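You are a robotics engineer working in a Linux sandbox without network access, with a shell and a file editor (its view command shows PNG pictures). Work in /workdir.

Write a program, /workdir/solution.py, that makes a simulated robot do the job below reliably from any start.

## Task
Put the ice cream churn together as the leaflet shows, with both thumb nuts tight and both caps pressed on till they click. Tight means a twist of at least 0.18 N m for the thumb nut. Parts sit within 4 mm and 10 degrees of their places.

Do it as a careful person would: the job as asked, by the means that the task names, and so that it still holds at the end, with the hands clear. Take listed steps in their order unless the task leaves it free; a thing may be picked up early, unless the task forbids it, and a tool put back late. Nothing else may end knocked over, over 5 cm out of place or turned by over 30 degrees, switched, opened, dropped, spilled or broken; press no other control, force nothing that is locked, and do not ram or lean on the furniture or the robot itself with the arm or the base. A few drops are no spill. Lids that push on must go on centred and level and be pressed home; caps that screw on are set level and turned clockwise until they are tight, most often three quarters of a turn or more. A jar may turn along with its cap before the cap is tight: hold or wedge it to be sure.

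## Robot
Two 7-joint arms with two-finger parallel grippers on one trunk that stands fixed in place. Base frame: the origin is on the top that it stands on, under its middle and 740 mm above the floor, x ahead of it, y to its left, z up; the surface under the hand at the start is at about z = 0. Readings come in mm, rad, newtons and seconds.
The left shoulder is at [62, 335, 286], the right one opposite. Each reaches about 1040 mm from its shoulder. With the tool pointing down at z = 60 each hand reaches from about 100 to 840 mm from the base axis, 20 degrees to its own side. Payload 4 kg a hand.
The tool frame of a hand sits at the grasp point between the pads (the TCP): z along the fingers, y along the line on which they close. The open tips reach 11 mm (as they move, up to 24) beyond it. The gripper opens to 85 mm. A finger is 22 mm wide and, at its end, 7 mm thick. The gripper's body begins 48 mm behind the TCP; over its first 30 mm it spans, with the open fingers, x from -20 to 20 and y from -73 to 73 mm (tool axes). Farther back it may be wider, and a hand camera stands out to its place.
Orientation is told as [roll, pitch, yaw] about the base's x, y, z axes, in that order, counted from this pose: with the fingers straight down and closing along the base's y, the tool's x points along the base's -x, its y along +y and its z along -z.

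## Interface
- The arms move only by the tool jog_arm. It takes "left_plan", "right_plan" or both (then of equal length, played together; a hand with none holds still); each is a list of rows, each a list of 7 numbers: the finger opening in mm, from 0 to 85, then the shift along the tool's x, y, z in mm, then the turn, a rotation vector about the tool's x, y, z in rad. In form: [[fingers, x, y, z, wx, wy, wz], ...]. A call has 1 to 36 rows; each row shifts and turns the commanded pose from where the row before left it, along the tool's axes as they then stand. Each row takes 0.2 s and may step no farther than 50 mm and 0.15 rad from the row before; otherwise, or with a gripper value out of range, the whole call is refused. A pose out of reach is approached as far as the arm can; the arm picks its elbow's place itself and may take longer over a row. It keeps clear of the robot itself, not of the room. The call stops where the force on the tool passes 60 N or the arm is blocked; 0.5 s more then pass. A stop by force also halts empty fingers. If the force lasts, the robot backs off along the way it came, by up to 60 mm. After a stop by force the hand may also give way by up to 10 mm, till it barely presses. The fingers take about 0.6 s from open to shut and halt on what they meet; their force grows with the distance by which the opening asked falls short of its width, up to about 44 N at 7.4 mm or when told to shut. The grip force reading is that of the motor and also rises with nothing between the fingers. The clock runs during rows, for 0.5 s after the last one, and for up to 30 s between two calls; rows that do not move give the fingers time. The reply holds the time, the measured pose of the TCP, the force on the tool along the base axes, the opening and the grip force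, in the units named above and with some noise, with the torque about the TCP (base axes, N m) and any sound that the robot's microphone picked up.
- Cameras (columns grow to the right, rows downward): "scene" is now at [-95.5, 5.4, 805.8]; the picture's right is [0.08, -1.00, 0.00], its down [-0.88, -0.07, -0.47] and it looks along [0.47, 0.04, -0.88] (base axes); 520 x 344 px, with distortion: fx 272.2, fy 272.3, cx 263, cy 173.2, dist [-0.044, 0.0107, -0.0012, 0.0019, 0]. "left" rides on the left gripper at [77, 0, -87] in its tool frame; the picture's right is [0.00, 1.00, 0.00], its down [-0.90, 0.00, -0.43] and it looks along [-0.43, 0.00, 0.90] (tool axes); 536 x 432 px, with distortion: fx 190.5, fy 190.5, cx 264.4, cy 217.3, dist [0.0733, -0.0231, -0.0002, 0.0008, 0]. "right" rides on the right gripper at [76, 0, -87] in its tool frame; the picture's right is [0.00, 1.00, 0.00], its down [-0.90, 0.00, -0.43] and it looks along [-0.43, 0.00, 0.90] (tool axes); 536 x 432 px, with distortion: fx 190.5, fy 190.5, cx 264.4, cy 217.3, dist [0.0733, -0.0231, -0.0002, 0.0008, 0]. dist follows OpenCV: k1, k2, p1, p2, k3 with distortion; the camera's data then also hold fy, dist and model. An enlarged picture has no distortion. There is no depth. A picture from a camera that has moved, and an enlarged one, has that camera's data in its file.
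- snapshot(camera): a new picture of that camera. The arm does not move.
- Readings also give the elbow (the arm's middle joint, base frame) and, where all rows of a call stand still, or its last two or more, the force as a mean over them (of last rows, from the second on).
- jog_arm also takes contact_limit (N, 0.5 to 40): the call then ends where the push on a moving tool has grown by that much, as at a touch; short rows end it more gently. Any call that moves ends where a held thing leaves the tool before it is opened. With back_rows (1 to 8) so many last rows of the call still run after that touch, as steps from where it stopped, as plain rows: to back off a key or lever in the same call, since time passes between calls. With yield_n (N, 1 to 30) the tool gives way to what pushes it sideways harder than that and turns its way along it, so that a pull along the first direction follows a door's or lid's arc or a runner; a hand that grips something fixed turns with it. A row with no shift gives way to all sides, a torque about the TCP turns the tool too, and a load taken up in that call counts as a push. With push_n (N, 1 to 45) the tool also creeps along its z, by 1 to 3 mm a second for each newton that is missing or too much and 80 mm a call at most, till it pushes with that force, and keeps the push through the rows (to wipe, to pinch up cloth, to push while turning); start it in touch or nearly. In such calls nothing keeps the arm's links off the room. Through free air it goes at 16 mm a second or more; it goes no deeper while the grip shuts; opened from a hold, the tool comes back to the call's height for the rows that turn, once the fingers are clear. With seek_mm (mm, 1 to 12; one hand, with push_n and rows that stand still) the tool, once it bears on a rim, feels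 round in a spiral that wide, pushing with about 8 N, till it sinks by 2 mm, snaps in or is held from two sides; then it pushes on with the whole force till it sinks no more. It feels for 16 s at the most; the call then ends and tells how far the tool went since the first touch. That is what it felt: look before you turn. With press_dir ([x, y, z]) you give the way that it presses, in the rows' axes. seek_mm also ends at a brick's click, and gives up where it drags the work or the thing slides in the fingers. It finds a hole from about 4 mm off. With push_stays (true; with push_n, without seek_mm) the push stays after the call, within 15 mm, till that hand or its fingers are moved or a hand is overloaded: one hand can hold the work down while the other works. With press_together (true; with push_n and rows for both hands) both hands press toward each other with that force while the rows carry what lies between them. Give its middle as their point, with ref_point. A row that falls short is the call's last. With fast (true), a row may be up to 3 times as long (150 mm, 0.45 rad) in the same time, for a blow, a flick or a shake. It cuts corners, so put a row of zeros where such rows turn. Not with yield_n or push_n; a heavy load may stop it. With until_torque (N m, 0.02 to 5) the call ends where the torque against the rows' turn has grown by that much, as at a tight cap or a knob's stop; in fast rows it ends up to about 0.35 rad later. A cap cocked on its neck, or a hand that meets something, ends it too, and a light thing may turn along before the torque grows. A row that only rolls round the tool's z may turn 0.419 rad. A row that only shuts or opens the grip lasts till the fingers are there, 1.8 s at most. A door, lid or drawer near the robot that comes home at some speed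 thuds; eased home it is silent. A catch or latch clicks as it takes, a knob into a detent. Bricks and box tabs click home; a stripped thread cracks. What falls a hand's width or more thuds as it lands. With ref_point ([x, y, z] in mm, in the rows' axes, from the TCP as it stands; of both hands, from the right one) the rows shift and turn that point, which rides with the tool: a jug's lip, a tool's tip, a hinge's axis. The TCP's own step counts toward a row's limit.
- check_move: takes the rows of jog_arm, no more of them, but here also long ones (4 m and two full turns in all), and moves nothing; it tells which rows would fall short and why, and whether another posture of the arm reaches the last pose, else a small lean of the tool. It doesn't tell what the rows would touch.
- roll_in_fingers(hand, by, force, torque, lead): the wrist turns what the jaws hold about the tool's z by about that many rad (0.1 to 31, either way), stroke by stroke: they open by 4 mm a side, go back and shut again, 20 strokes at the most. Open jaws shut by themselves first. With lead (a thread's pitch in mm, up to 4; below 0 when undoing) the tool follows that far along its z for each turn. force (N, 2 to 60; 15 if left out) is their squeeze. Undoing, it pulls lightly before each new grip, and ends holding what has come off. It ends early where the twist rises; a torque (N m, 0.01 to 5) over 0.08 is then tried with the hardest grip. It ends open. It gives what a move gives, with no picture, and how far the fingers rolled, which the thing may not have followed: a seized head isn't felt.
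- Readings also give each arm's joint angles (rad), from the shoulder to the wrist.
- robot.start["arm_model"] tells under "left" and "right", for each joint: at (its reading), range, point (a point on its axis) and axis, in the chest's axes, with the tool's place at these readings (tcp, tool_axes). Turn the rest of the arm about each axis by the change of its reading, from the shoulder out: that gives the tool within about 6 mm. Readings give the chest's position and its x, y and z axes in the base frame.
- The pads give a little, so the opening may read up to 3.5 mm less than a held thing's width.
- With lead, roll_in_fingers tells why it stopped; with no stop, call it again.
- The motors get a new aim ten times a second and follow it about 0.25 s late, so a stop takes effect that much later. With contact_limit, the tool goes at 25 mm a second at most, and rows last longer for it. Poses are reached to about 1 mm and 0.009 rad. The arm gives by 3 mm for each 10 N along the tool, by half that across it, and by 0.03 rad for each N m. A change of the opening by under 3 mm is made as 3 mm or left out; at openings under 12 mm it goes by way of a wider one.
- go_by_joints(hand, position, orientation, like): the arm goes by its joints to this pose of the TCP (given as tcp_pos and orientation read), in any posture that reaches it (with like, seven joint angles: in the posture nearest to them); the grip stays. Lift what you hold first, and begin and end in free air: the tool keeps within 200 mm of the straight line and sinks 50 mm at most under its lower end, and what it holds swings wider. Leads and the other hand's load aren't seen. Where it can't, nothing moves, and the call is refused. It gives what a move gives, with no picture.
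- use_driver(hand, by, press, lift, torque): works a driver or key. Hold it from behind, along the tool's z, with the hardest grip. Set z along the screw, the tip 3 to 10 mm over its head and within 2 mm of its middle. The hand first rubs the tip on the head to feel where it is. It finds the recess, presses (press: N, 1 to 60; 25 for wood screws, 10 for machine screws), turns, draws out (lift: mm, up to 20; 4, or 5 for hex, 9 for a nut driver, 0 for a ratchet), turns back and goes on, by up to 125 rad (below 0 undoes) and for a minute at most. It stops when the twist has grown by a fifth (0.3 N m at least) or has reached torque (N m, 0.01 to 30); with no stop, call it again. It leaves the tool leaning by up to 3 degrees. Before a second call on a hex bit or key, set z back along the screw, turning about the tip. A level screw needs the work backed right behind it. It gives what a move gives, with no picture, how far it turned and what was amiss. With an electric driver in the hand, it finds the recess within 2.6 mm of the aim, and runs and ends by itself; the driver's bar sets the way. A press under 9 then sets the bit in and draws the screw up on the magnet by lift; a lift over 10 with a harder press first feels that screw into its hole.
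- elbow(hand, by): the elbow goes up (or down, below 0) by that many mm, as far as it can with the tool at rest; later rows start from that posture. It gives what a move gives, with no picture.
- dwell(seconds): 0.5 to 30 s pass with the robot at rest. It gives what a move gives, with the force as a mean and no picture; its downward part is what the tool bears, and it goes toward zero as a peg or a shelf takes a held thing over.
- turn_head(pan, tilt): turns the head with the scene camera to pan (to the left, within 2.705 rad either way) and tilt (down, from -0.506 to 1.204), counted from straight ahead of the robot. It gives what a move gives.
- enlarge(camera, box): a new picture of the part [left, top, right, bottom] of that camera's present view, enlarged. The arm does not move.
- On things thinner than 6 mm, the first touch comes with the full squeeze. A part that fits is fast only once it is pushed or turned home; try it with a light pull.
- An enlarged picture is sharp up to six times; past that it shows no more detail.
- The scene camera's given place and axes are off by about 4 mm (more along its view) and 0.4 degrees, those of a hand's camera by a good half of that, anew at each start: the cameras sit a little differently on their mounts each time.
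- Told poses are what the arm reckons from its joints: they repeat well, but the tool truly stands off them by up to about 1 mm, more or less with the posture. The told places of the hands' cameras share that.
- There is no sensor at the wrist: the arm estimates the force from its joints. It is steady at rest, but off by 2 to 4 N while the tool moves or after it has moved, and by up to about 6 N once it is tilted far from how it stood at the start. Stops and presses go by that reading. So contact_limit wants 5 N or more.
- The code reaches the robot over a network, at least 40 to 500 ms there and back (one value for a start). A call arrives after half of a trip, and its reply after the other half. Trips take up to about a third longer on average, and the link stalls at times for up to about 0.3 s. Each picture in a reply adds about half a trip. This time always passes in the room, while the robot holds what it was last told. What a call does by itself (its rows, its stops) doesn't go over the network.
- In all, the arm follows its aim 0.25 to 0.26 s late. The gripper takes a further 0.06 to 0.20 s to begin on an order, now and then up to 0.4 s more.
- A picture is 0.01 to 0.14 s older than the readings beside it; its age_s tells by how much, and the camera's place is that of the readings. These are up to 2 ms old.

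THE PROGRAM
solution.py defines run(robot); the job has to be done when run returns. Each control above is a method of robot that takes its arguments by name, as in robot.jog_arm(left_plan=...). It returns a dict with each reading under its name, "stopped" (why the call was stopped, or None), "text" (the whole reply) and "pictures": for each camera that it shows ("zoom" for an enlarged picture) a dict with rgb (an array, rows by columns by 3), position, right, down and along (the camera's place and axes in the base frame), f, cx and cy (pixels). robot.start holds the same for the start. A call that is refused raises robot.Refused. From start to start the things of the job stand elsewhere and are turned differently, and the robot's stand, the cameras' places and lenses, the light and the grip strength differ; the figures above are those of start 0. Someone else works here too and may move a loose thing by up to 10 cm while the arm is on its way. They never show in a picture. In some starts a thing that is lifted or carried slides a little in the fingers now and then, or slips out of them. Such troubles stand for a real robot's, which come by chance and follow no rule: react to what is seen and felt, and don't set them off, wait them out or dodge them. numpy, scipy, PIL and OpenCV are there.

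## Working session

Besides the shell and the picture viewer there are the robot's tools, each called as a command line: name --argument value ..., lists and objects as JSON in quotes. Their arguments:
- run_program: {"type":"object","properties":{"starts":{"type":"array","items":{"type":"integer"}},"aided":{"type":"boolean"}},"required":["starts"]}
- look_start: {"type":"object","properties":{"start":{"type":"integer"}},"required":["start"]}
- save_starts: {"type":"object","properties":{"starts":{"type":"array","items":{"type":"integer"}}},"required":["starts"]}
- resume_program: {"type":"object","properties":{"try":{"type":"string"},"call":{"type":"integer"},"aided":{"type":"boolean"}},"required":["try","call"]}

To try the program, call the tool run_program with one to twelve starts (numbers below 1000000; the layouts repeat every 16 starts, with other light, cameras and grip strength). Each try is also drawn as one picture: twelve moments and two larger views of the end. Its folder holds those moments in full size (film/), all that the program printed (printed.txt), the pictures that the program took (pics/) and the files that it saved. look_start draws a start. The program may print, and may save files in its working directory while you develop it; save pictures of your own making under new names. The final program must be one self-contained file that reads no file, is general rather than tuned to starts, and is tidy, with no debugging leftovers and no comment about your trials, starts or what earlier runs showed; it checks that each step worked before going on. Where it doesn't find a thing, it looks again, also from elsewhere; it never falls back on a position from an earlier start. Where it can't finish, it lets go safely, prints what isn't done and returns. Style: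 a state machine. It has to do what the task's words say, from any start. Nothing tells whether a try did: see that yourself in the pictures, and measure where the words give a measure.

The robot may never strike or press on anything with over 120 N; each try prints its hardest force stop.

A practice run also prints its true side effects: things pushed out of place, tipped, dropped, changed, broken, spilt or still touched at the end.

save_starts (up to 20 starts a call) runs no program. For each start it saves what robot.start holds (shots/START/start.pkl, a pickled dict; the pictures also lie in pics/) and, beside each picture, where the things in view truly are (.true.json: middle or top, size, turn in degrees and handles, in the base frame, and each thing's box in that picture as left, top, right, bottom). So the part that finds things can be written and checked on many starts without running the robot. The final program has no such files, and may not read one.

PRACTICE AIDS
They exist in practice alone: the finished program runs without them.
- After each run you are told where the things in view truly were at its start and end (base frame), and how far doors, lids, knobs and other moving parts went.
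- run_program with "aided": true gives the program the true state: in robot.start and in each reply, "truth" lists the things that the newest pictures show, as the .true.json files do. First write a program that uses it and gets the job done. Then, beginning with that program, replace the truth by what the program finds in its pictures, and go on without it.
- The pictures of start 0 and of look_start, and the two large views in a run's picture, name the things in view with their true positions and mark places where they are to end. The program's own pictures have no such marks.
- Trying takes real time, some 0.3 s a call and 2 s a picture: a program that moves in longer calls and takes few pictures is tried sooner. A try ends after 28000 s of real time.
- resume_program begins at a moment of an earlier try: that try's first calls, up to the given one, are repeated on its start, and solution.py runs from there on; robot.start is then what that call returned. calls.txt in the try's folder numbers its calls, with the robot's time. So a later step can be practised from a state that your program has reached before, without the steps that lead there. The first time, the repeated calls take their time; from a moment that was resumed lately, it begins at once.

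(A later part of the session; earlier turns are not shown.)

```bash
cd /workdir; cat src/e_find.py src/g_plan.py
```

```text
# ---------------------------------------------------------------------------------- finding things

BEHIND, NEARBY = -220.0, 300.0


def tints(rgb):
    """The logs of brightness, red / green and blue / green."""
    logs = np.log(rgb.astype(np.float32) + 8)
    return np.stack([logs.mean(-1), logs[..., 0] - logs[..., 1], logs[..., 2] - logs[..., 1]], -1)


def wood_tint(view, points):
    """The tint of the table's wood, from points of which most lie on it."""
    pixels = view.project(points)
    found = tints(sample(view.rgb, pixels[view.covers(pixels)]))
    return np.median(found[found[:, 1] >= np.median(found[:, 1])], axis=0) if len(found) else np.zeros(3)


def level_grid(half_x, half_y, step):
    x, y = np.meshgrid(spaced(half_x, step), spaced(half_y, step))
    return np.c_[x.ravel(), y.ravel(), np.zeros(x.size)]


class Table:
    """The outline of the table's top, from pictures taken above the robot's stand."""

    def __init__(self, views):
        points, step = level_grid(1300, 1300, 8), 8
        wooden = np.zeros(len(points), bool)
        for view in views:
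            pixels = view.project(points)
            tint = tints(sample(cv2.blur(view.rgb, (3, 3)), pixels)) - wood_tint(view, level_grid(250, 250, 10))
            wooden |= view.covers(pixels) & (tint[:, 1] > -0.16) & (tint[:, 2] < 0.06)
        side = int(np.sqrt(len(points)))
        solid = cv2.morphologyEx(wooden.reshape(side, side).astype(np.uint8), cv2.MORPH_OPEN, np.ones((3, 3)))
        _, labels, sizes, _ = cv2.connectedComponentsWithStats(solid)
        points = points[labels.ravel() == 1 + sizes[1:, cv2.CC_STAT_AREA].argmax()]
        points = points + np.random.default_rng(0).uniform(-step / 2, step / 2, points.shape) * (1, 1, 0)
        bins = spaced(1900, step)

        def profiles(yaw):
            return [np.histogram(points @ heading(yaw + turn), bins)[0] for turn in (0, np.pi / 2)]

        yaw = max(np.arange(0, np.pi / 2, 0.01),
                  key=lambda yaw: sum(((counts[2:] - counts[:-2]) ** 2).sum() for counts in profiles(yaw)))
        ends = np.array([bins[np.flatnonzero(counts > 0.3 * counts.max())[[0, -1]] + (0, 1)]
                         for counts in profiles(yaw)])
        self.frame, self.half = upright(0, 0, 0, yaw) @ pose((*ends.mean(1), 0)), np.ptp(ends, axis=1) / 2

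    def grid(self, step, margin=0.0):
        """Points on the top, but not behind the robot, that lie at least `margin` mm from its edge."""
        points = apply(self.frame, level_grid(*(self.half - margin), step))
        return points[points[:, 0] > BEHIND]

    def inside(self, points):
        """How far from the edge the points lie over the top."""
        return (self.half - np.abs(apply(inverse(self.frame), points)[..., :2])).min(-1)


def pattern(kind, rest):
    """Points in the foot's frame at which a thing shows its colour, and points round it that do not."""
    if kind is LEAFLET:
        paper = [leaflet_point(x, z) for x in (-200, -102, 0, 102, 200) for z in (6, 45, 80, 120, 160, 200, 235)]
        drawings = [leaflet_point(x, z) for x in (-152, -51, 51, 152) for z in (38, 112, 186)]
        table = [(x, -114, 0) for x in np.linspace(-200, 200, 12)]
        beside = [leaflet_point(x, z) for x in (-226, 226) for z in (0, 30, 60, 90)]
        return np.array(paper), np.array(drawings + table + beside)
    if kind is TUB:
        ears = np.array([(x, 0, 135) for x in (-100, 100)])
        return tuple(np.array([ear + size * heading(k * np.pi / 3) for ear in ears for k in range(6)])
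                     for size in (8, 32))
    if kind is CAN and rest is CAN.standing:
        return tuple(np.array([UP * CAN.height + size * heading(k * ROUND) for k in range(24)]) for size in (40, 62))
    discs = kind.discs[kind.discs[:, 2] > 4]
    inside = apply(rest.lie, [(x, y, top * share) + 0.65 * radius * heading(np.pi * (k / 2 + share))
                              for x, y, radius, top in discs for share in (0.45, 0.7, 0.95) for k in range(4)])
    corners = apply(rest.lie, kind.corners)
    low = corners[corners[:, 2] <= inside[:, 2].max() + 10]
    margin = 5 + 0.25 * inside[:, 2].max()
    ring = cv2.convexHull(np.float32([point + margin * heading(k * np.pi / 4)[:2] for point in low[:, :2]
                                      for k in range(8)]))[:, 0]
    ring = np.r_[ring, ring[:1]]
    length = np.r_[0, np.linalg.norm(np.diff(ring, axis=0), axis=1).cumsum()]
    along = np.linspace(0, length[-1], 20, endpoint=False)
    outside = np.c_[np.interp(along, length, ring[:, 0]), np.interp(along, length, ring[:, 1]),
                    np.full(20, inside[:, 2].mean())]
    return inside[np.linspace(0, len(inside) - 1, 24).astype(int)], outside


class Sight:
    """A whole picture of the table, in which things are told by their colours.

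    `zoom(points, margin)` takes an enlarged picture with the same camera. With a `focus`, things
    are sought only near that point.
    """

    def __init__(self, view, zoom, table, robot_bodies, focus=None):
        self.view, self.zoom, self.table, self.focus = view, zoom, table, focus
        self.wood = wood_tint(view, table.grid(15, 40))
        self.tints = tints(cv2.GaussianBlur(view.rgb, (0, 0), 0.6)) - self.wood
        self.robot_mask = self.mask(robot_bodies)

    def mask(self, bodies):
        """A picture that is 0 where one of the convex bodies shows, and 1 elsewhere."""
        mask = np.ones(self.view.rgb.shape[:2], np.float32)
        for points in bodies:
            points = apply(inverse(self.view.camera), points)
            pixels = self.view.pixels(points[points[:, 2] > 20]).clip(-3000, 3000)
            if len(pixels) > 2:
                cv2.fillConvexPoly(mask, cv2.convexHull(pixels.round().astype(np.int32)), 0)
        return mask

    def likeness(self, colour):
        """How far each pixel has gone from the table's colour to this one, from 0 to 1."""
        weights = np.float32([colour[3], 1, 1])
        tint, aim = self.tints * weights, np.float32(colour[:3]) * weights
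        share = tint @ aim / (aim @ aim)
        aside = np.linalg.norm(tint - share[..., None] * aim, axis=-1)
        return share.clip(0, 1) * np.exp(-0.5 * (aside / (0.04 + 0.2 * np.linalg.norm(aim))) ** 2)

    def read(self, image, points):
        pixels = self.view.project(points)
        return sample(image, pixels)[..., 0] * self.view.covers(pixels)

    def scores(self, images, points, feet):
        """How well a pattern stands out on each of the feet, from -1 to 1."""
        means = [np.concatenate([self.read(image, marks @ some[:, :3, :3].transpose(0, 2, 1) + some[:, None, :3, 3])
                                 .mean(1) for some in np.array_split(feet, len(feet) // 5000 + 1)])
                 for image, marks in zip(images, points)]
        return means[0] - 0.8 * means[1]

    def likely_feet(self, kind, rest, known, count):
        """(score, foot) of the places that look most like the thing and not like a known one."""
        alike, points = self.likeness(kind.colour), pattern(kind, rest)
        images = alike * self.robot_mask * self.mask(part.corners() for part in known), alike
        size = np.linalg.norm(points[0][:, :2], axis=1).max()
        step = float(np.clip(size / 8, 3, 6))
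        grid, feet = self.table.grid(step, -20), []
        if self.focus is not None:
            grid = grid[np.linalg.norm(grid - self.focus, axis=1) < NEARBY]
        for yaw in np.arange(0, rest.period - 1e-6, max(2 * step / size, ROUND / 3)):
            probes = apply(upright(0, 0, 0, yaw), points[0][::6])
            kept = grid[self.read(images[0], grid[:, None] + probes).mean(1) > 0.25]
            feet.append(np.tile(upright(0, 0, 0, yaw), (len(kept), 1, 1)))
            feet[-1][:, :3, 3] = kept
        feet = np.concatenate(feet)
        scores = self.scores(images, points, feet) if len(feet) else np.zeros(0)
        return [(scores[k], feet[k]) for k in peaks(feet, scores, count, np.clip(size, 20, 100)) if scores[k] > 0.15]

    def recognise(self, kind, rests, known, hints=()):
        """The part of this kind that shows clearest when enlarged, or None.

        `hints` are places where it may stand that its colour would not give away.
        """
        likely = [(1, kind.standing, foot) for foot in hints] + [
            (score, rest, foot) for rest in rests for score, foot in self.likely_feet(kind, rest, known, 3)]
        best, least_share, tried = None, 0.44 if kind in (TUB, RACK) else 0.5, []
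        for _, rest, foot in sorted(likely, key=lambda found: -found[0]):
            part = Part(kind, foot @ rest.lie, rest)
            middle = self.view.project(part.corners().mean(0))
            if self.view.covers(middle) and not (kind.compact and any(apart(foot, other) < 12 for other in tried)):
                tried.append(foot)
                part, share = tell_rest(part, self.zoom(part.corners(), 20), rests if kind.compact else [rest])
                if share > least_share:
                    best, least_share = part, share
        return best


def tell_rest(part, view, rests, screens=()):
    """The part near this one, in one of the rests, that the view shows best, and the share of its edges that show."""
    kind, foot, fits = part.kind, part.rest.foot_of(part.place), []
    middle = part.corners().mean(0)
    for rest in rests:
        size = np.linalg.norm(apply(rest.lie, kind.corners)[:, :2], axis=1).max()
        if rest is part.rest and not kind.compact:
            feet = turns_of(foot, np.pi if rest is not kind.standing and rest.period > np.pi else 2 * np.pi)
        else:
            offset = apply(rest.lie, kind.corners).mean(0)
            sight_line = middle - view.camera[:3, 3]
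            centre = middle + sight_line * (foot[2, 3] + offset[2] - middle[2]) / sight_line[2]
            feet = [upright(*centre, yaw_of(foot) + yaw) @ pose(-offset)
                    for yaw in np.arange(0, rest.period - 0.01, 0.5)]
        for start in feet:
            place, share = fit_rest(kind.rough, rest, [view], start, np.clip(size / 2, 10, 24),
                                    np.clip(20 / size, 0.1, 0.3), screens, 3 if kind in (TUB, RACK) else 0.5)
            fits.append((Part(kind, at_height(place, (start @ rest.lie)[2, 3]), rest), share))
    return clearest(fits)


def find_leaflet(sights, table):
    """The leaflet's pose: where the pattern of its paper and drawings shows best."""
    points = pattern(LEAFLET, LEAFLET.standing)
    likenesses = [(sight, sight.likeness(LEAFLET.colour)) for sight in sights]

    def best(feet, blur):
        scores = sum(sight.scores([cv2.GaussianBlur(alike * mask + (1 - mask) * 0.5, (0, 0), blur)] * 2, points, feet)
                     for sight, alike in likenesses for mask in [sight.robot_mask])
        return [(scores[k], feet[k]) for k in peaks(feet, scores, 4, 40)]

    feet = np.array([upright(*point, yaw) for point in table.grid(20, 70) for yaw in np.arange(0, 6.28, 0.1)])
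    refined = [best(spread_out([foot @ upright(0, 0, 0, yaw) for yaw in spaced(0.12, 0.02)], 28, 4), 0.8)[0]
               for _, foot in best(feet, 2.5)]
    return max(refined, key=lambda found: found[0])[1]


def fit_rest(shape, rest, views, foot, extent, swing, screens=(), rise=0.1, sway=1e-4):
    """The pose near a foot that best explains the edges in the views, and the share of edges that show.

    It is sought within `extent` mm and `swing` rad, and may `rise` and `sway` by about so much.
    """
    swing = 0 if rest.period == ROUND else swing
    spread = (1, 1, rise, sway, sway, 0.03 if swing else 1e-4)
    return clearest(settle_on_edges(shape, views, found @ rest.lie, spread, screens, found)
                    for found in level_search(shape, views, foot, rest.lie, extent, swing, screens))


class Bench:
    """What is known about the table and the things on it."""

    def __init__(self):
        self.table, self.parts = None, []
        self.fixtures = [(0, 0, 57, 110), (*MAST, 44, TALL)]

    def the(self, kind):
        return next(part for part in self.parts if part.kind is kind)

    def discs(self, left_out=None):
        return np.concatenate([self.fixtures] + [part.discs() for part in self.parts
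                                                 if part is not left_out and not part.held])

    def discs_round(self, part, foot):
        """The discs that a hand must keep off where a part has this foot: not those of its support."""
        discs = self.discs(part)
        if foot[2, 3] < 5:
            return discs
        entered = level_gaps(foot[None, :3, 3], discs)[0] < -10
        return discs[(discs[:, 3] > foot[2, 3] + part.kind.pinches[0].tips + 3) & ~entered]

    def screens(self, part):
        """The fitted parts that may hide this one."""
        return [(other.kind.rough, other.place) for other in self.parts if other is not part and other.fitted]

    def shift_churn(self, before):
        """Move the fitted parts along with the tub, which was at the pose `before`."""
        tub = self.the(TUB)
        tub.turn_like(before)
        for part in self.parts:
            if part.fitted and part is not tub:
                part.place = tub.place @ inverse(before) @ part.place

    def drop_risk(self, points):
        """How much of a way lies where a falling part would be lost: near the edge or over the tub."""
        over_tub = level_gaps(points, self.the(TUB).discs()[:1])[:, 0] < 15
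        return (np.clip(1 - self.table.inside(points) / 80, 0, 2) + over_tub).sum()

    def free_spots(self, part, count):
        """Points well apart and with room all round to put the part down on, the best first."""
        points = self.table.grid(25, 80)
        room = level_gaps(points, self.discs(part)).min(1) - np.linalg.norm(part.kind.corners[:, :2], axis=1).max()
        free = (room > 20) & (points[:, 0] > MAST[0])
        feet = np.array([upright(*point) for point in points[free]])
        merits = np.minimum(room[free], 80) - np.linalg.norm(feet[:, :2, 3] - part.place[:2, 3], axis=1) / 6
        return feet[peaks(feet, merits, count, 70)]
# ---------------------------------------------------------------------------------- planning

class Step:
    """One part to be fitted.

    It goes onto the point `mouth` of its support and sinks `depth` from there until it rests.
    Its seat is the same after a turn by `period`. `marks` are the points of the support that
    are looked at to find the mouth.
    """

    def __init__(self, kind, support, mouth, depth, period, marks=None):
        self.kind, self.support, self.mouth, self.depth = kind, support, np.array(mouth, float), depth
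        self.period, self.marks = period, np.array(marks or [mouth], float)

    def seat(self, bench):
        """Where the part is to come to rest, with its x pointing away from the churn's middle."""
        support = bench.the(self.support)
        yaw = yaw_of((bench.the(TUB) if self.support is CAN else support).place) + np.pi * (self.mouth[0] < 0)
        return upright(*(apply(support.place, self.mouth) - self.askew(bench) - UP * self.depth), yaw)

    def askew(self, bench):
        """How far the mouth lies aside of the seat: the dasher may lean in its socket until the lid is on."""
        if self.kind not in (SCRAPER, LID):
            return np.zeros(3)
        place = bench.the(DASHER).place
        return apply(place, self.mouth) - apply(upright(*place[:3, 3], yaw_of(place)), self.mouth)


STUDS = [(STUD_OFFSET, 0, STUD_TOP), (-STUD_OFFSET, 0, STUD_TOP)]
BLADES = [(BLADE_OFFSET, 0, BLADE_TOP), (-BLADE_OFFSET, 0, BLADE_TOP)]
TANG, PIN = (0, 0, SHAFT_TOP), (PIN_OFFSET, 0, PIN_TOP)
STEPS = [
    Step(CAN, TUB, (0, 0, 33), 33 - TUB_FLOOR, np.pi, STUDS),
    Step(DASHER, CAN, (0, 0, SOCKET_TOP), 23, np.pi),
    Step(SCRAPER, DASHER, BLADES[0], BLADE_TOP - BAR_TOP, 2 * np.pi),
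    Step(SCRAPER, DASHER, BLADES[1], BLADE_TOP - BAR_TOP, 2 * np.pi),
    Step(LID, DASHER, TANG, 71, ROUND),
    Step(BRIDGE, TUB, (0, 0, STUD_TOP), STUD_TOP - EAR_TOP, np.pi, STUDS),
    Step(COLLAR, DASHER, TANG, 34, ROUND),
    Step(NUT, TUB, STUDS[0], 14 - THREAD_LENGTH, ROUND),
    Step(NUT, TUB, STUDS[1], 14 - THREAD_LENGTH, ROUND),
    Step(CRANK, DASHER, TANG, 26, np.pi),
    Step(SHAFT_CAP, DASHER, TANG, 10, ROUND),
    Step(GRIP, CRANK, PIN, PIN_TOP - CRANK_TOP, ROUND),
    Step(GRIP_CAP, CRANK, PIN, 9, ROUND),
]
AWKWARD = 16.0


class Plan:
    """One way to move a part: the hand, the hold, the part's pose when it is taken, and its goal.

    With a `rest`, the goal is a pose on the table. Without, it is a turn of the part's seat.
    """

    def __init__(self, effort=np.inf, hand=None, part=None, hold=None, start=None, goal=None, rest=None):
        self.effort, self.hand, self.part, self.hold = effort, hand, part, hold
        self.start, self.goal, self.rest = start, goal, rest


def easiest(plans):
    return min(plans, key=lambda plan: plan.effort, default=Plan())


def hover(place, hold):
    """The tool's pose from which a part is measured before it is taken."""
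    grasp = place @ hold.tool
    return backed_off(grasp, max(hold.depth + 38, 105 - grasp[2, 3]))


class Planner:
    """Finds the easiest way to bring one part nearer to the seat of a step."""

    def __init__(self, part, step, bench, hands, busy):
        self.part, self.kind, self.step, self.bench, self.hands, self.busy = part, part.kind, step, bench, hands, busy

    def plan(self):
        rest, foot = self.part.rest, self.part.rest.foot_of(self.part.place)
        if not self.goes_direct(rest):
            plan = self.to_table(self.next_rest(rest))
            return plan if plan.effort < np.inf else self.to_table(rest)
        plan = self.to_seat(rest, foot)
        if plan.effort > AWKWARD and rest is not DASHER.standing:
            plan = easiest([plan, self.to_table(rest)])
        return plan

    def goes_direct(self, rest):
        return rest is self.kind.standing or self.kind is DASHER

    def next_rest(self, rest):
        return rest.tips_into or self.kind.standing

    def grasp(self, hand, hold, rest, foot):
        """(effort, place) of the easiest turn of the part on this foot for a hold."""
        hull, discs = gripper_hull(hold.opening), self.bench.discs_round(self.part, foot)
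        return min(((hand.effort([place @ hold.tool, hover(place, hold)], hull, discs), place)
                    for place in rest.turns(foot)), key=lambda way: way[0])

    @lru_cache(maxsize=64)
    def fitting(self, hand, hold):
        """(effort, turn) of the easiest turn of the seat for a hold."""
        seat = self.step.seat(self.bench)
        hull, discs = gripper_hull(hold.opening), self.bench.discs_round(self.part, seat)
        lift = max(self.step.depth, TUB_RIM - seat[2, 3]) + 40
        return min(((hand.effort([seat @ turn @ hold.tool, raised(seat @ turn @ hold.tool, lift)], hull, discs), turn)
                    for turn in turns_of(np.eye(4), self.step.period)), key=lambda way: way[0])

    def ways(self, rest, foot, target, goal):
        """The easiest plan from a foot; goal(hand, hold) gives the effort and the goal that follow."""
        best = Plan()
        for (effort, hold), hand in product(self.kind.holds(rest, target), self.hands):
            effort += 0.5 * (hand is not self.busy)
            if effort < best.effort:
                taking, start = self.grasp(hand, hold, rest, foot)
                if effort + taking < best.effort:
                    leaving, end = goal(hand, hold)
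                    best = easiest([best, Plan(effort + taking + leaving, hand, self.part, hold, start, end)])
        return best

    def to_seat(self, rest, foot):
        return self.ways(rest, foot, None, self.fitting)

    def onward(self, rest, foot):
        """The effort of taking the part up again from a foot."""
        if self.goes_direct(rest):
            return self.to_seat(rest, foot).effort
        return self.ways(rest, foot, self.next_rest(rest), lambda hand, hold: (0, None)).effort

    def to_table(self, target):
        """The easiest way to put the part down in a rest, on a free spot from which it can go on."""
        feet = [spot @ upright(0, 0, 0, yaw) for spot in self.bench.free_spots(self.part, 12)
                for yaw in np.arange(0, target.period - 0.01, np.pi / 5)]
        spots = sorted(((self.onward(target, foot) + apart(foot, self.part.place) / 100, foot) for foot in feet),
                       key=lambda spot: spot[0])

        def goal(hand, hold):
            best = np.inf, None
            for onward, foot in spots:
                if onward < best[0]:
                    leaving, place = self.grasp(hand, hold, target, foot)
                    best = min(best, (onward + leaving, place), key=lambda way: way[0])
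            return best

        plan = self.ways(self.part.rest, self.part.rest.foot_of(self.part.place), target, goal)
        plan.rest = target
        return plan
```

```bash
cd /workdir; cat src/f_hand.py
```

```text
# ---------------------------------------------------------------------------------- hands

ROW_SHIFT, ROW_TURN, ROWS_PER_CALL = 46.0, 0.14, 36
UPPER_ARM, FOREARM, WRIST_BACK, ARM_RADIUS = 421.0, 314.0, 310.0, 54.0
NEAREST, FARTHEST, WRIST_BEND, WRIST_TWIST = 252.0, 724.0, 1.97, 2.75
ELBOW_ASIDE = [-1.4, 0.59, -1.32, 1.12, 0.58, 1.82, -0.47]


class Trouble(Exception):
    """A step did not go as it should."""


class Hand:
    """One arm with its gripper and camera, and the part that it holds, if any."""

    def __init__(self, robot, name, hands, bench):
        self.robot, self.name, self.hands, self.bench = robot, name, hands, bench
        self.side, self.caps_home = 1 if name == "left" else -1, 0
        self.read(robot.start)
        self.shoulder = np.add(robot.start["chest position"], robot.start["arm_model"][name]["point"][1])
        bench.fixtures.append((*self.shoulder[:2], 56, TALL))
        self.aim, self.opening = self.tool.copy(), 85.0
        self.lens = View(robot.start["pictures"][name])
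        self.mount, self.calibrated = inverse(self.tool) @ self.lens.camera, False
        self.load = self.hold = self.in_hand = self.first_look = None
        self.rest, self.parked = self.from_polar((0.75 * self.side, 440, 410, 0, 0)), False
        self.mishaps = []

    # Readings and orders

    def read(self, reply):
        self.tool = np.eye(4)
        self.tool[:3, :3] = Rotation.from_euler("xyz", reply[self.name + "_orientation"]).as_matrix()
        self.tool = shifted(self.tool @ TOOL_DOWN, reply[self.name + "_tcp_pos"])
        self.gap = reply[self.name + "_finger_gap"]
        self.force = np.array(reply[self.name + "_wrist_force"])
        self.joints = np.array(reply[self.name + "_joint angles"])
        self.elbow = np.array(reply[self.name + "_elbow"])
        sounds = " ".join(re.findall(r"heard: (.*)", reply["text"]))
        self.caps_home += sounds.count("snap") + sounds.count("click") - sounds.count("pop")

    def call(self, control, **arguments):
        reply = getattr(self.robot, control)(**arguments)
        for hand in self.hands.values():
            hand.read(reply)
        return reply

    def grips(self):
        """Whether the fingers are as far apart as the part that they should hold is wide."""
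        width = self.hold.width
        return max(width - 4, width / 2) < self.gap < width + 3

    def plan(self, poses):
        rows, last = [], self.aim
        for target in poses:
            step = inverse(last) @ target
            rows.append([float(value) for value in (self.opening, *step[:3, 3], *turn_of(step))])
            last = target
        return {self.name + "_plan": rows}

    def follow(self, poses, **options):
        """Move through poses that lie at most one row apart. Returns why it stopped early, if it did."""
        for first in range(0, len(poses), ROWS_PER_CALL):
            rows = poses[first:first + ROWS_PER_CALL]
            reply = self.call("jog_arm", **self.plan(rows), **options)
            stop = reply["stopped"] or ("out of reach" if "out of reach" in reply["text"] else None)
            self.aim = self.tool.copy() if stop else rows[-1]
            if self.load and ("left the tool" in reply["text"] or not self.grips()):
                raise Trouble(f"the {self.load.kind.name} slipped out of the {self.name} hand")
            if stop:
                return stop
        return None

    def move(self, poses):
        """Move through free air and come to rest."""
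        stop = self.follow(poses + poses[-1:] * 2)
        if stop:
            raise Trouble(f"the {self.name} hand was stopped: {stop}")
        lag = inverse(self.tool) @ self.aim
        if np.linalg.norm(lag[:3, 3]) > 1.8 or np.linalg.norm(turn_of(lag)) > 0.015:
            self.aim = self.tool.copy()

    def straight(self, target, step=ROW_SHIFT, start=None):
        start = self.aim if start is None else start
        shift, turn = target[:3, 3] - start[:3, 3], turn_of(inverse(start) @ target)
        count = max(1, int(np.ceil(max(np.linalg.norm(shift) / step, np.linalg.norm(turn) / ROW_TURN))))
        return [shifted(start @ pose(turn=turn * k / count), shift * k / count) for k in range(1, count + 1)]

    def go(self, target, step=20.0):
        self.move(self.straight(target, step))

    def go_exactly(self, target, point, tolerance=0.3):
        """Come down onto a pose until a point, given in the tool's frame, is right at its place."""
        aim = target
        for attempt in range(4):
            above = raised(aim, 4)
            self.move(self.straight(above, 12) + [above] + self.straight(aim, 2, above))
            miss = apply(target, point) - apply(self.tool, point)
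            if np.linalg.norm(miss[:2]) < tolerance * (1 + 0.3 * attempt) and abs(miss[2]) < 1:
                break
            aim = shifted(self.aim, 0.8 * miss)

    def feel(self, shift, step, limit):
        """Go straight on by a shift, or until the tool touches something. Returns why it stopped."""
        return self.follow(self.straight(shifted(self.aim, shift), step), contact_limit=limit)

    def lower(self, mouth, seat, limit):
        """Take the held part down through a mouth and over to its seat, until it is felt to touch."""
        top, levels = self.load_place()[2, 3], [seat[2, 3] + 2, mouth[2, 3] - 6]
        heights = np.arange(top, seat[2, 3] - 10, -2.0).clip(seat[2, 3] - 8)
        shares = np.interp(heights, levels, (0, 1))
        self.follow([shifted(self.aim, (mouth - seat)[:3, 3] * (1, 1, 0) * (share - shares[0]) + UP * (height - top))
                     for height, share in zip(heights, shares)], contact_limit=limit)
        self.follow([self.aim] * 2)

    def set_fingers(self, opening):
        self.opening = float(opening)
        self.follow([self.aim] * 3)

    def bring(self, place):
        """Bring the held part exactly to a pose."""
        self.go_exactly(place @ inverse(self.in_hand), self.in_hand[:3, 3])

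    def load_place(self):
        return self.tool @ self.in_hand

    def lowest(self):
        """The height of the held part's underside, or of the finger tips if they reach lower."""
        return min(self.load_place()[2, 3], apply(self.tool, UP * fingertip(self.gap))[2])

    def unload(self):
        part, self.load = self.load, None
        part.held = False
        return part

    def let_go(self):
        """Open the fingers a little and draw them back, clear of the part."""
        self.unload()
        self.set_fingers(self.hold.width + 10)
        self.go(backed_off(self.aim, self.hold.depth + 38), 10)

    def roll(self, by, force, torque):
        """Turn what lies between the fingers clockwise. Returns how far, and whether it turned hard."""
        reply = self.call("roll_in_fingers", hand=self.name, by=by, force=force, torque=torque, lead=THREAD_PITCH)
        self.aim, self.opening = self.tool.copy(), float(self.gap)
        return reply["fingers rolled"], "twist" in reply["text"] or "too hard" in reply["text"]

    # Reach

    def polar(self, tool):
        """Bearing and distance from the shoulder, height, the camera's side against that bearing, lean."""
        offset = tool[:2, 3] - self.shoulder[:2]
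        bearing = np.arctan2(offset[1], offset[0])
        facing, lean = facing_and_lean(tool)
        return np.array([bearing, np.linalg.norm(offset), tool[2, 3], wrap(facing - bearing), lean])

    def from_polar(self, values):
        bearing, distance, z, twist, lean = values
        point = self.shoulder * (1, 1, 0) + distance * heading(bearing) + UP * z
        return tool_pose(point, bearing + twist, lean)

    def wrist_offset(self, tool):
        return apply(tool, (0, 0, -WRIST_BACK)) - self.shoulder

    def highest_elbow(self, tool):
        """Where the elbow is, counted from the shoulder, when it stands as high as it can."""
        wrist = self.wrist_offset(tool)
        span = np.linalg.norm(wrist)
        along = (span ** 2 + UPPER_ARM ** 2 - FOREARM ** 2) / (2 * span)
        upward = UP - wrist * wrist[2] / span ** 2
        upward /= max(np.linalg.norm(upward), 1e-6)
        return wrist * along / span + upward * np.sqrt(max(UPPER_ARM ** 2 - along ** 2, 0))

    def spare_reach(self, tool):
        """Roughly how many mm the pose lies within the arm's range."""
        wrist = self.wrist_offset(tool)
        span = np.linalg.norm(wrist)
        bend = np.arccos(np.clip((wrist - self.highest_elbow(tool)) @ tool[:3, 2] / FOREARM, -1, 1))
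        return min(span - NEAREST, FARTHEST - span, 300 * (WRIST_BEND - bend), np.hypot(*wrist[:2]) - 110)

    def room(self, tool, hull, discs):
        """How far the hand and, with the elbow up, the arm's links stay from the discs."""
        elbow, wrist = self.highest_elbow(tool), self.wrist_offset(tool)
        links = self.shoulder + np.r_[np.linspace(elbow / 8, elbow, 12), np.linspace(elbow, wrist, 6)]
        high = discs[(discs[:, 3] > STUD_TOP) & (discs[:, 3] < TALL)]
        gaps = np.hypot(level_gaps(links, high).clip(0), (links[:, 2:] - high[:, 3]).clip(0))
        return min(clearance(apply(tool, hull), discs), gaps.min(initial=TALL) - ARM_RADIUS)

    def effort(self, poses, hull, discs):
        """How awkward it is to take these poses among the discs; infinite where it cannot be done."""
        reach = min(self.spare_reach(tool) for tool in poses)
        twist = abs(self.polar(poses[0])[3])
        if reach < 0 or twist > WRIST_TWIST:
            return np.inf
        room = min(self.room(tool, hull, discs) for tool in poses)
        if room < 2:
            return np.inf
        mishaps = sum(apart(tool, poses[0]) < 30 and angle_between(tool, poses[0]) < 0.5 for tool in self.mishaps)
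        return (40 / (reach + 10) + 20 / room + 0.15 * twist ** 2 + 3 * mishaps ** 2
                + max(0.0, 80 - self.passes_mast(poses[0])) / 8)

    def passes_mast(self, tool):
        """How far the arm passes by the middle of the robot's mast, seen from above."""
        wrist, mast = self.wrist_offset(tool)[:2], MAST - self.shoulder[:2]
        return np.linalg.norm(mast - wrist * np.clip(mast @ wrist / (wrist @ wrist), 0, 1))

    # Travel

    def hull(self):
        if self.load is None:
            return gripper_hull(self.opening)
        return np.concatenate([gripper_hull(self.gap), apply(self.in_hand, self.load.kind.corners)])

    def within_reach(self, station):
        """The station, moved toward or away from the shoulder as far as the arm's range asks."""
        station = station.copy()
        for _ in range(30):
            tool = self.from_polar(station)
            if self.spare_reach(tool) >= 0:
                break
            station[1] += 6 if np.linalg.norm(self.wrist_offset(tool)) < 480 else -6
        return station

    @staticmethod
    def track(first, last, bulge=0.0):
        """Stations from one to another, at most a row apart, that start and end gently."""
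        change = last - first
        length = np.linalg.norm([change[0] * max(first[1], last[1]), change[1], change[2]]) + 2 * abs(bulge)
        turn = abs(change[0] + change[3]) + abs(change[4])
        rows = max(length / (0.8 * ROW_SHIFT), turn / (0.9 * ROW_TURN))
        speeds = np.r_[0, 0.3, 0.7, np.ones(int(max(np.ceil(rows) - 2, 0))), 0.7, 0.3] if rows > 0.02 else np.ones(1)
        shares = (np.cumsum(speeds) / speeds.sum())[:, None]
        return first + shares * change + np.sin(np.pi * shares) * (0, bulge, 0, 0, 0)

    def poses(self, track):
        return [self.from_polar(self.within_reach(station)) for station in track]

    def lifted(self, track, ends, hull, discs, beside, above):
        """A level track raised over the discs, or None. A held part stays low as long as it can."""
        track = track.copy()
        for _ in range(4):
            lack = np.array([above - headroom(apply(tool, hull), discs, beside) for tool in self.poses(track)])
            if lack.max() > 500:
                break
            if lack.max() < 1 and (track[[0, -1], 2] >= ends).all():
                return track
            heights = track[:, 2] + np.maximum(lack, 0)
            heights[[0, -1]] = np.maximum(heights[[0, -1]], ends)
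            heights = maximum_filter1d(heights, 3 if self.load else 2 * len(track) + 1)
            track[:, 2] = np.minimum(np.maximum.accumulate(heights), np.maximum.accumulate(heights[::-1])[::-1])
        return None

    def routes(self, goal, discs, start=None):
        """Ways up, round the shoulder and down to the goal that keep clear of the discs, best first."""
        hull, first, last = self.hull(), self.polar(self.aim if start is None else start), self.polar(goal)
        if start is None and abs(first[3]) > 2:
            first[3] = abs(first[3]) * np.sign(-self.side * self.joints[6])
        ends = first[2], last[2]
        tracks = [self.track(*(np.r_[station[:2], min(ends), station[3], kept * station[4]]
                               for station in (first, last)), bulge)
                  for kept in (1, 0)[:1 + (abs(first[4]) + abs(last[4]) > 0.1)]
                  for bulge in (0, -60, 60, -120, 120, -180, 180)]
        if self.load:
            tracks.sort(key=lambda track: 0.1 * len(track) + 20 * abs(track[-1, 4] - last[4]) + self.bench.drop_risk(
                np.array([apply(tool, self.in_hand[:3, 3]) for tool in self.poses(track)])))
        for beside, above in ((50, 35), (20, 20)) if self.load else ((100, 30), (50, 25), (20, 15)):
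            for track in tracks:
                track = self.lifted(track, ends, hull, discs, beside, above)
                if track is not None:
                    poses = self.poses([*self.track(first, track[0])[1:], *track[1:], *self.track(track[-1], last)[1:]])
                    if all(self.spare_reach(tool) >= 0 and self.room(tool, hull, discs) > 1 for tool in poses[2:]):
                        yield self.in_rows(poses + [goal], start)

    def in_rows(self, poses, start=None):
        rows = [self.aim if start is None else start]
        for target in poses:
            rows += self.straight(target, start=rows[-1])
        return rows[1:]

    def can_follow(self, poses):
        """Ask the robot whether the arm gets through the poses."""
        picks = np.unique(np.linspace(0, len(poses) - 1, ROWS_PER_CALL).astype(int))
        try:
            reply = self.robot.check_move(**self.plan([poses[k] for k in picks]))
        except self.robot.Refused:
            return False
        return "every row is in reach" in reply["text"]

    def checked_route(self, goal, onward=()):
        """The best way to the goal that the arm can follow and go on from, or None."""
        return next((poses for poses in islice(self.routes(goal, self.bench.discs()), 4)
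                     if self.can_follow(poses + list(onward))), None)

    def posture(self, tool):
        """The joint angles that give the pose with the elbow up."""
        bearing, _, _, twist, lean = self.polar(tool)
        elbow = self.highest_elbow(tool)
        upper, fore = (np.arctan2(link @ heading(bearing), link[2])
                       for link in (elbow, self.wrist_offset(tool) - elbow))
        return [-self.side * bearing, upper, 0, fore - upper, 0, np.pi - fore - lean, -self.side * twist]

    def go_by_joints(self, tool, joints):
        orientation = Rotation.from_matrix((tool @ TOOL_DOWN)[:3, :3]).as_euler("xyz")
        self.call("go_by_joints", hand=self.name, position=tool[:3, 3].tolist(),
                  orientation=orientation.tolist(), like=[float(angle) for angle in joints])
        self.aim = self.tool.copy()

    def set_posture(self, joints):
        """Take the rest pose with these joint angles. A wrist that has flipped over is stretched out first."""
        if self.joints[5] < 0:
            stretched = self.from_polar((0.5 * self.side, 680, self.rest[2, 3], 0, 1.0))
            self.go_by_joints(stretched, self.posture(stretched))
        self.go_by_joints(self.rest, joints)

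    def withdraw(self):
        """Go to the rest pose or, where no way leads there, at least high up."""
        if not self.parked:
            station = self.polar(self.aim)
            upward = [self.in_rows(self.poses(self.track(
                station, np.r_[station[0] - self.side * turn, station[1] - pull, self.rest[2, 3], station[3:]])))
                for pull in (0, 80, -80) for turn in (0, -0.25, 0.25)]
            self.follow(self.checked_route(self.rest) or next(filter(self.can_follow, upward), upward[0]))
            if self.tool[2, 3] < LEAFLET_TOP + 75:
                raise Trouble(f"the {self.name} hand does not get up")

    def park(self):
        """Rest with the elbow turned aside, out of the other arm's way."""
        if not self.parked:
            self.withdraw()
            self.set_posture(ELBOW_ASIDE)
            self.parked = True

    def get_ready(self):
        """Take the working posture if the arm is parked or has wandered off."""
        if self.parked or abs(self.joints[2]) > 1.0 or self.joints[5] < 0:
            self.withdraw()
            self.set_posture(self.posture(self.rest))
            self.parked = False

    def raise_elbow(self):
        lack = self.shoulder[2] + self.highest_elbow(self.tool)[2] - self.elbow[2]
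        if lack > 15 and self.passes_mast(self.tool) > 110:
            self.call("elbow", hand=self.name, by=float(lack))
            self.move([self.aim])

    def travel(self, goal):
        poses = self.checked_route(goal)
        if poses is None:
            raise Trouble(f"the {self.name} hand has no free way")
        self.move(poses)
        self.raise_elbow()

    def rise(self):
        """Go straight up, as far as the arm can, until hand and load are above what lies under them."""
        self.aim, discs = self.tool.copy(), self.bench.discs()
        lack = 20 - headroom(apply(self.tool, self.hull()), discs[discs[:, 3] < TALL], 1)
        self.follow(self.straight(raised(self.aim, max(lack, 15)), 10))

    # Looking

    def bodies(self):
        """Convex sets of points that cover the arm and its hand."""
        joints = [self.shoulder - (0, 0, 160), self.shoulder, self.elbow, apply(self.tool, (0, 0, -WRIST_BACK)),
                  apply(self.tool, (0, 0, -130))]
        bodies = [np.r_[start + 55 * BALL, end + 55 * BALL] for start, end in zip(joints, joints[1:])]
        return bodies + [apply(self.tool, corners) for corners in gripper_blocks(self.gap)]

    def view(self, picture):
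        return View(picture, self.tool.copy(), self.gap, self.mount)

    def snapshot(self):
        return self.view(self.robot.snapshot(camera=self.name)["pictures"][self.name])

    def close_up(self, points, margin):
        """An enlarged picture of the points with a margin in mm round them."""
        box = self.view(self.lens.picture).frame_round(points, margin)
        return self.view(self.robot.enlarge(camera=self.name, box=box)["pictures"]["zoom"])
```

```bash
cd /workdir; sed -n 1,330p src/h_job.py
```

```text
# ---------------------------------------------------------------------------------- the job

HEAD_TILT, HEAD_PANS = 1.1, (0.7, -0.7, 1.5, -1.5, 0.0)
MAST_JOINTS = [60 * BALL, (*MAST, 110) + 40 * BALL, (*MAST, 360) + 32 * BALL]
GOOD_FIT, CLEAR_FIT, SHARP_FIT = 0.33, 0.43, 0.6
SNUG, TIGHT = (0.25, 0.22, 0.2), 0.33
MOST_SETBACKS, MOST_PLANS = 25, 30
RETRY_SHIFTS = [(0, 0, 0)] * 4 + [size * heading(k * np.pi / 2 + size) for size in (1.5, 3) for k in range(4)]


class Job:
    """The state machine. Each state is a method that returns the next one."""

    def __init__(self, robot):
        self.robot, self.bench, self.hands = robot, Bench(), {}
        for name in ("left", "right"):
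            self.hands[name] = Hand(robot, name, self.hands, self.bench)
        self.steps = list(STEPS)
        self.wanted = [TUB, RACK, CAN, LID, BRIDGE, CRANK, GRIP, NUT, NUT, COLLAR, SHAFT_CAP, GRIP_CAP]
        self.hand = self.plan = self.lost = None
        self.missed = []
        self.setbacks = self.plans = self.tries = self.presses = 0

    def run(self):
        state = self.clear_view
        while state:
            try:
                state = state()
            except (Trouble, self.robot.Refused) as trouble:
                print(f"Setback: {trouble}.")
                self.setbacks += 1
                state = self.recover if self.setbacks <= MOST_SETBACKS else self.give_up
                state = state if self.steps else None

    @property
    def step(self):
        return self.steps[0]

    def seat(self):
        """The seat of this step, turned as planned."""
        return self.step.seat(self.bench) @ self.plan.goal

    def take_over(self, hand):
        """Let this hand work and the other one rest."""
        for other in self.hands.values():
            if other is not hand:
                other.park()
        self.hand = hand
        hand.get_ready()

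    # Looking for things

    def robot_bodies(self):
        return [np.r_[low, high] for low, high in zip(MAST_JOINTS, MAST_JOINTS[1:])] + [
            body for hand in self.hands.values() for body in hand.bodies()]

    def head_view(self, pan):
        self.robot.turn_head(pan=pan, tilt=HEAD_TILT)
        return View(self.robot.snapshot(camera="scene")["pictures"]["scene"])

    def head_sight(self, view):
        def zoom(points, margin):
            return View(self.robot.enlarge(camera="scene", box=view.frame_round(points, margin))["pictures"]["zoom"])

        neck = np.r_[MAST_JOINTS[-1], apply(view.camera, (0, 90, 120) + 14 * BALL)]
        return Sight(view, zoom, self.bench.table, self.robot_bodies() + [neck])

    def hand_sight(self, hand, focus=None):
        return Sight(hand.snapshot(), hand.close_up, self.bench.table, self.robot_bodies(), focus)

    def lookouts(self, focus):
        """Take a hand high over one point of the table after another, the nearest to the focus first."""
        points = sorted(self.bench.table.grid(150, 50), key=lambda point: np.linalg.norm(point - focus))
        for point in [focus] + [point for point in points if np.linalg.norm(point - focus) > 70]:
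            ways = []
            for hand in self.hands.values():
                wished = np.r_[hand.polar(upright(*point))[:2] - (0, 60), 330, 0, 0]
                station = hand.within_reach(wished)
                effort = hand.effort([hand.from_polar(station)], hand.hull(), self.bench.discs())
                ways.append((effort + abs(station[1] - wished[1]) / 20 + 4 * (hand is not self.hand), hand, station))
            effort, hand, station = min(ways, key=lambda way: way[0])
            if effort < 25:
                self.take_over(hand)
                route = hand.checked_route(hand.from_polar(station))
                if route:
                    hand.move(route)
                    yield hand

    def sights(self):
        """Ever new sights of the table, beginning where a lost part was last."""
        if self.lost:
            focus = self.lost.place[:3, 3] * (1, 1, 0)
            yield from (self.hand_sight(hand, focus) for hand in islice(self.lookouts(focus), 4))
            self.hand.park()
        yield from (self.head_sight(self.head_view(pan)) for pan in HEAD_PANS[::-1])
        self.robot.turn_head(pan=0, tilt=HEAD_TILT)
        yield from (self.hand_sight(hand) for hand in self.hands.values())
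        if not self.lost:
            tubs = [part.place[:3, 3] for part in self.bench.parts if part.kind is TUB]
            focus = tubs[0] if tubs else self.bench.table.frame[:3, 3]
        yield from (self.hand_sight(hand) for hand in self.lookouts(focus))

    def pick_out(self, sight, kind):
        """Note a wanted thing if the sight shows it, but not where it was twice sought in vain."""
        lost = self.lost and self.lost.kind is kind
        missed = [part for part in self.missed if part.kind is kind]
        known = self.bench.parts + [part for part in missed
                                    if sum(apart(part.place, other.place) < 25 for other in missed) > 1]

        def is_new(place):
            return all(apart(place, other.place) > 20 for other in known if other.kind is kind)

        hints = [part.place @ place for part in known if lost and part.kind is RACK
                 for racked, place in zip(RACKED, RACK_PLACES) if racked is kind and is_new(part.place @ place)]
        part = sight.recognise(kind, kind.rests if lost else [kind.standing], known, hints)
        self.log_found(kind, part)
        if part and is_new(part.place):
            part.upset = bool(lost)
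            self.wanted.remove(kind)
            self.bench.parts.append(part)
            if kind is RACK:
                self.bench.parts += [Part(racked, part.place @ place) for racked, place in zip(RACKED, RACK_PLACES)]
            if kind is TUB and lost:
                self.bench.shift_churn(self.lost.place)

    def lose(self, part):
        """Forget where a part is, so that it is looked for. Returns the state that does so."""
        self.bench.parts.remove(part)
        self.wanted.append(part.kind)
        self.lost = part
        return self.search

    # Measuring

    def locate(self, hand, part, extent, marks=None):
        """Measure a part that lies within `extent` mm of where it was. Returns whether it is there."""
        kind, screens = part.kind, self.bench.screens(part)
        if hand.load:
            screens.append((hand.load.kind.shape, hand.load_place()))
        if marks is None:
            views = [hand.close_up(part.corners(), extent + 4)]
        else:
            views = [hand.close_up(apply(part.place, [mark, mark - 26 * UP]), extent + 16) for mark in marks]
        foot, loose = part.rest.foot_of(part.place), part.fitted and kind in (DASHER, CRANK)
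        sway = 0.012 if loose or part.rest is not kind.standing else 1e-4

        def fit(lean, extent):
            return fit_rest(kind.shape, part.rest, views, foot @ pose(turn=(*lean, 0)), extent,
                            min(0.015 * extent, 0.3), screens, sway=sway)

        place, share = fit((0, 0), extent)
        if loose and share < SHARP_FIT:
            leaning = [fit(lean, 4) for lean in product(spaced(0.05, 0.024), repeat=2)]
            place, share = clearest(leaning + [(place, share + 0.05)])
        self.log("locate", part, place, share, views, screens)
        if share >= GOOD_FIT:
            part.place = place
        return share >= GOOD_FIT

    def measure_load(self, hand):
        """Measure how the part lies in the fingers, unless it is mostly hidden. Returns how far it was off.

        The first look, while the part still rests where it was measured, shows how far its
        edges mislead and how clearly they show. Later looks are corrected by as much.
        """
        kind, place, screens = hand.load.kind, hand.load_place(), self.bench.screens(hand.load)
        view, twist = hand.close_up(apply(place, kind.corners), 12), 0.09 if kind in (BRIDGE, CRANK) else 0
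        pivot = hand.tool @ pose(hand.hold.middle, (0, -facing_and_lean(hand.hold.tool)[1], 0))
        spread = np.array([1, 0.3, 1, 0.004, 0.03, 0.003 + twist / 5])
        if len(Edges(kind.shape, place, view, screens).points) < 0.4 * len(Edges(kind.shape, place, view).points):
            return 0.0
        seeming = place @ hand.first_look[0] if hand.first_look else place
        found, share = settle_on_edges(kind.shape, [view], seeming, spread, screens, pivot)
        if hand.first_look:
            for swing in (0, 0.2, 1.3):
                slid, slid_share = clearest(
                    settle_on_edges(kind.shape, [view], start, spread, screens, pivot)
                    for start in slide_search(kind.shape, view, seeming, pivot, swing, twist, screens))
                shift = min(np.linalg.norm((slid - found)[:3, 3]), 25)
                if slid_share > max(share + 0.06 + shift / 100, 0.6 * hand.first_look[1]):
                    print("  SLID", kind.name, swing, round(share, 2), round(slid_share, 2), (slid - seeming)[:3, 3])
                    found, share = slid, slid_share
                if swing and share > 0.6 * hand.first_look[1]:
                    break
        else:
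            level = tool_pose(pivot[:3, 3], facing_and_lean(hand.tool)[0])
            resting, _ = settle_on_edges(kind.shape, [view], place, spread * (1, 1, 0.03, 1, 0.3, 1), screens, level)
            hand.first_look = inverse(resting) @ found, share
        found = found @ inverse(hand.first_look[0])
        self.log("held", hand.load, found, share, [view], screens, place)
        hand.in_hand = inverse(hand.tool) @ found
        return np.linalg.norm(found[:3, 3] - place[:3, 3])

    def place_on_seat(self, hand, part):
        """Where on or above its seat the part is seen, or None. Unless it shows on the seat, more views are taken."""
        shape, seat, screens = part.kind.shape, part.place, self.bench.screens(part)
        turns, swing = (np.arange(0, part.rest.period, 0.4), 0.2) if part.upset else ([0], 0.06)
        feet = [seat @ upright(0, 0, height, turn) for height in np.arange(0, self.step.depth + 3, 4) for turn in turns]
        base, views = raised(hand.aim, 15), []
        for rank in range(3):
            if rank:
                hand.travel(self.viewpoint(hand, base, part, [UP * part.kind.height], 60, rank))
            views.append(hand.close_up(np.r_[part.corners(), part.corners() + UP * 20], 8))
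            for used in (views[-1:], views)[:len(views)]:
                fits = [fit_rest(shape, part.rest, used, foot, 3, swing, screens, 1.5, 0.01) for foot in feet]
                place, share = max(fits, key=lambda fit: fit[1] + 0.1 * part.sits_as(fit[0]))
                self.log("seated", part, place, share, used, screens)
                if share > CLEAR_FIT and part.sits_as(place):
                    return place
        return place if share > CLEAR_FIT else None

    def calibrate(self, hand):
        """Find how the hand's camera truly sits, by viewing the tub's ears from four sides."""
        tub, views, marks = self.bench.the(TUB), [], []
        for twist in np.array([2.2, 0.75, -0.75, -2.2]) * (1 if hand.polar(hand.aim)[3] > 0 else -1):
            hand.travel(hand.from_polar(hand.within_reach(np.r_[hand.polar(tub.place)[:2], 290, twist, 0])))
            for x in (STUD_OFFSET, -STUD_OFFSET):
                view = hand.close_up(apply(tub.place, [(x, 0, EAR_TOP), (x, 0, STUD_TOP)]), 36)
                foot = level_search(TUB.shape, [view], tub.place, np.eye(4), 20, count=1)[0]
                views.append(view)
                marks.append((view, (x, 0, EAR_TOP), view.project(apply(foot, (x, 0, EAR_TOP)))))

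        def model(values, view):
            return (tub.place @ upright(values[0], values[1], 0, values[2]),
                    view.camera @ pose(values[3:6], values[6:]))

        def misses(values):
            pixels = [view.pixels(apply(inverse(model(values, view)[1]) @ model(values, view)[0], point)) - pixel
                      for view, point, pixel in marks]
            return np.r_[np.ravel(pixels) / 3, values / spread]

        spread = np.array([10, 10, 0.05, 3, 3, 3, 0.005, 0.005, 0.005])
        start = least_squares(misses, np.zeros(9), x_scale=spread, loss="soft_l1").x
        values, share = adjust(TUB.shape, views, model, spread, start=start)
        print("calibrated", hand.name, start.round(3), values.round(3), share)
        if share > CLEAR_FIT:
            tub.place = model(values, views[0])[0]
            hand.mount, hand.calibrated = hand.mount @ pose(values[3:6], values[6:]), True

    def viewpoint(self, hand, base, part, marks, radius, rank=0):
        """A pose of the tool near the base from which its camera sees the marks on a part well."""
        hull, discs, screens = hand.hull(), self.bench.discs(), self.bench.screens(part)
        facing, options = facing_and_lean(base)[0], []
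        for height, forward, sideways in product((0, 35, 70), (-80, -60, -40, -20, 0, 30),
                                                 (-85, -55, -35, 0, 35, 55, 85)):
            shift = sideways * heading(facing + np.pi / 2) - forward * heading(facing) + height * UP
            tool = shifted(base, shift)
            held = [(hand.load.kind.shape, tool @ hand.in_hand)] if hand.load else []
            edges = Edges(part.kind.shape, part.place, View(hand.lens.picture, tool, hand.gap + 2, hand.mount),
                          screens + held, margin=3)
            blur = max(edges.blur_at(part.place, mark, radius) for mark in marks)
            options.append((blur + np.linalg.norm(shift) / 1000, shift))
        free = (shifted(base, shift) for _, shift in sorted(options, key=lambda option: option[0])
                if np.linalg.norm(shift) >= 35 * rank
                and hand.effort([shifted(base, share * shift) for share in (1, 0.7, 0.35)], hull, discs) < 20)
        return next((tool for tool in islice(free, 12) if hand.checked_route(tool, [base])), base)

    # Handling

    def over(self, place):
        """The held part's pose above a place from which it can go straight down."""
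        hull = apply(place @ inverse(self.hand.in_hand), self.hand.hull())
        return raised(place, max(self.step.depth + 10, 10 - headroom(hull, self.bench.discs(), 1)))

    def is_feasible(self, plan):
        """Ask the robot whether the arm gets to the part and on to its goal."""
        hand, start = plan.hand, hover(plan.start, plan.hold)
        goal = (plan.goal if plan.rest else self.seat()) @ plan.hold.tool
        over = raised(goal, 60 if plan.rest else max(TUB_RIM - goal[2, 3], 0) + 60)
        carrying = next(hand.routes(over, self.bench.discs(plan.part), start), None)
        if carrying and hand.checked_route(start, [plan.start @ plan.hold.tool] * 3 + carrying + [goal] * 3):
            return True
        hand.mishaps += [plan.start @ plan.hold.tool, goal]
        return False

    def put_down(self, place, rest):
        """Put the held part on the table, as near to this pose as the way it lies in the fingers allows."""
        hand, part = self.hand, self.hand.load

        def tool(height):
            fitting = raised(place, height) @ inverse(hand.in_hand)
            leans_well = LEAST_LEAN - 0.05 < facing_and_lean(fitting)[1] < MOST_LEAN + 0.05
            return fitting if leans_well else raised(place, height) @ hand.hold.tool

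        hand.travel(tool(40))
        self.measure_load(hand)
        hand.go(tool(16), 10)
        hand.feel(-UP * 30, 2, 6)
        part.place, part.rest, part.upset = at_height(hand.load_place(), place[2, 3]), rest, True
        part.place[:3, :3] = place[:3, :3]
        hand.let_go()

    # States

    def clear_view(self):
        """Take both hands up and aside."""
        for hand in self.hands.values():
            hand.follow(hand.straight(at_height(hand.aim, hand.rest[2, 3])))
            hand.set_posture(ELBOW_ASIDE)
            hand.parked = True
        return self.survey

    def survey(self):
        """Find the table's outline and the leaflet that stands on it."""
        views = [self.head_view(pan) for pan in HEAD_PANS]
        self.bench.table = Table(views)
        sights = [self.head_sight(view) for view in views] + [self.hand_sight(hand) for hand in self.hands.values()]
        self.bench.parts = [Part(LEAFLET, find_leaflet(sights, self.bench.table))]
        return self.search

    def search(self):
        """Look from ever new places until all that is wanted has been seen."""
        for sight in self.sights():
            for kind in list(self.wanted):
                self.pick_out(sight, kind)
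            if not self.wanted or self.lost and self.lost.kind not in self.wanted:
                break
        self.robot.turn_head(pan=0, tilt=HEAD_TILT)
        needed = [kind for kind in self.wanted if kind in (TUB, RACK, self.step.kind)]
        if needed and self.missed:
            self.missed = []
            return self.search
        self.lost = None
        if needed:
            print("Not found: " + ", ".join(kind.name for kind in needed) + ".")
        return self.give_up if needed else self.prepare

    def prepare(self):
        """Measure both hands' cameras while the tub's ears are still bare."""
        for hand in self.hands.values():
```

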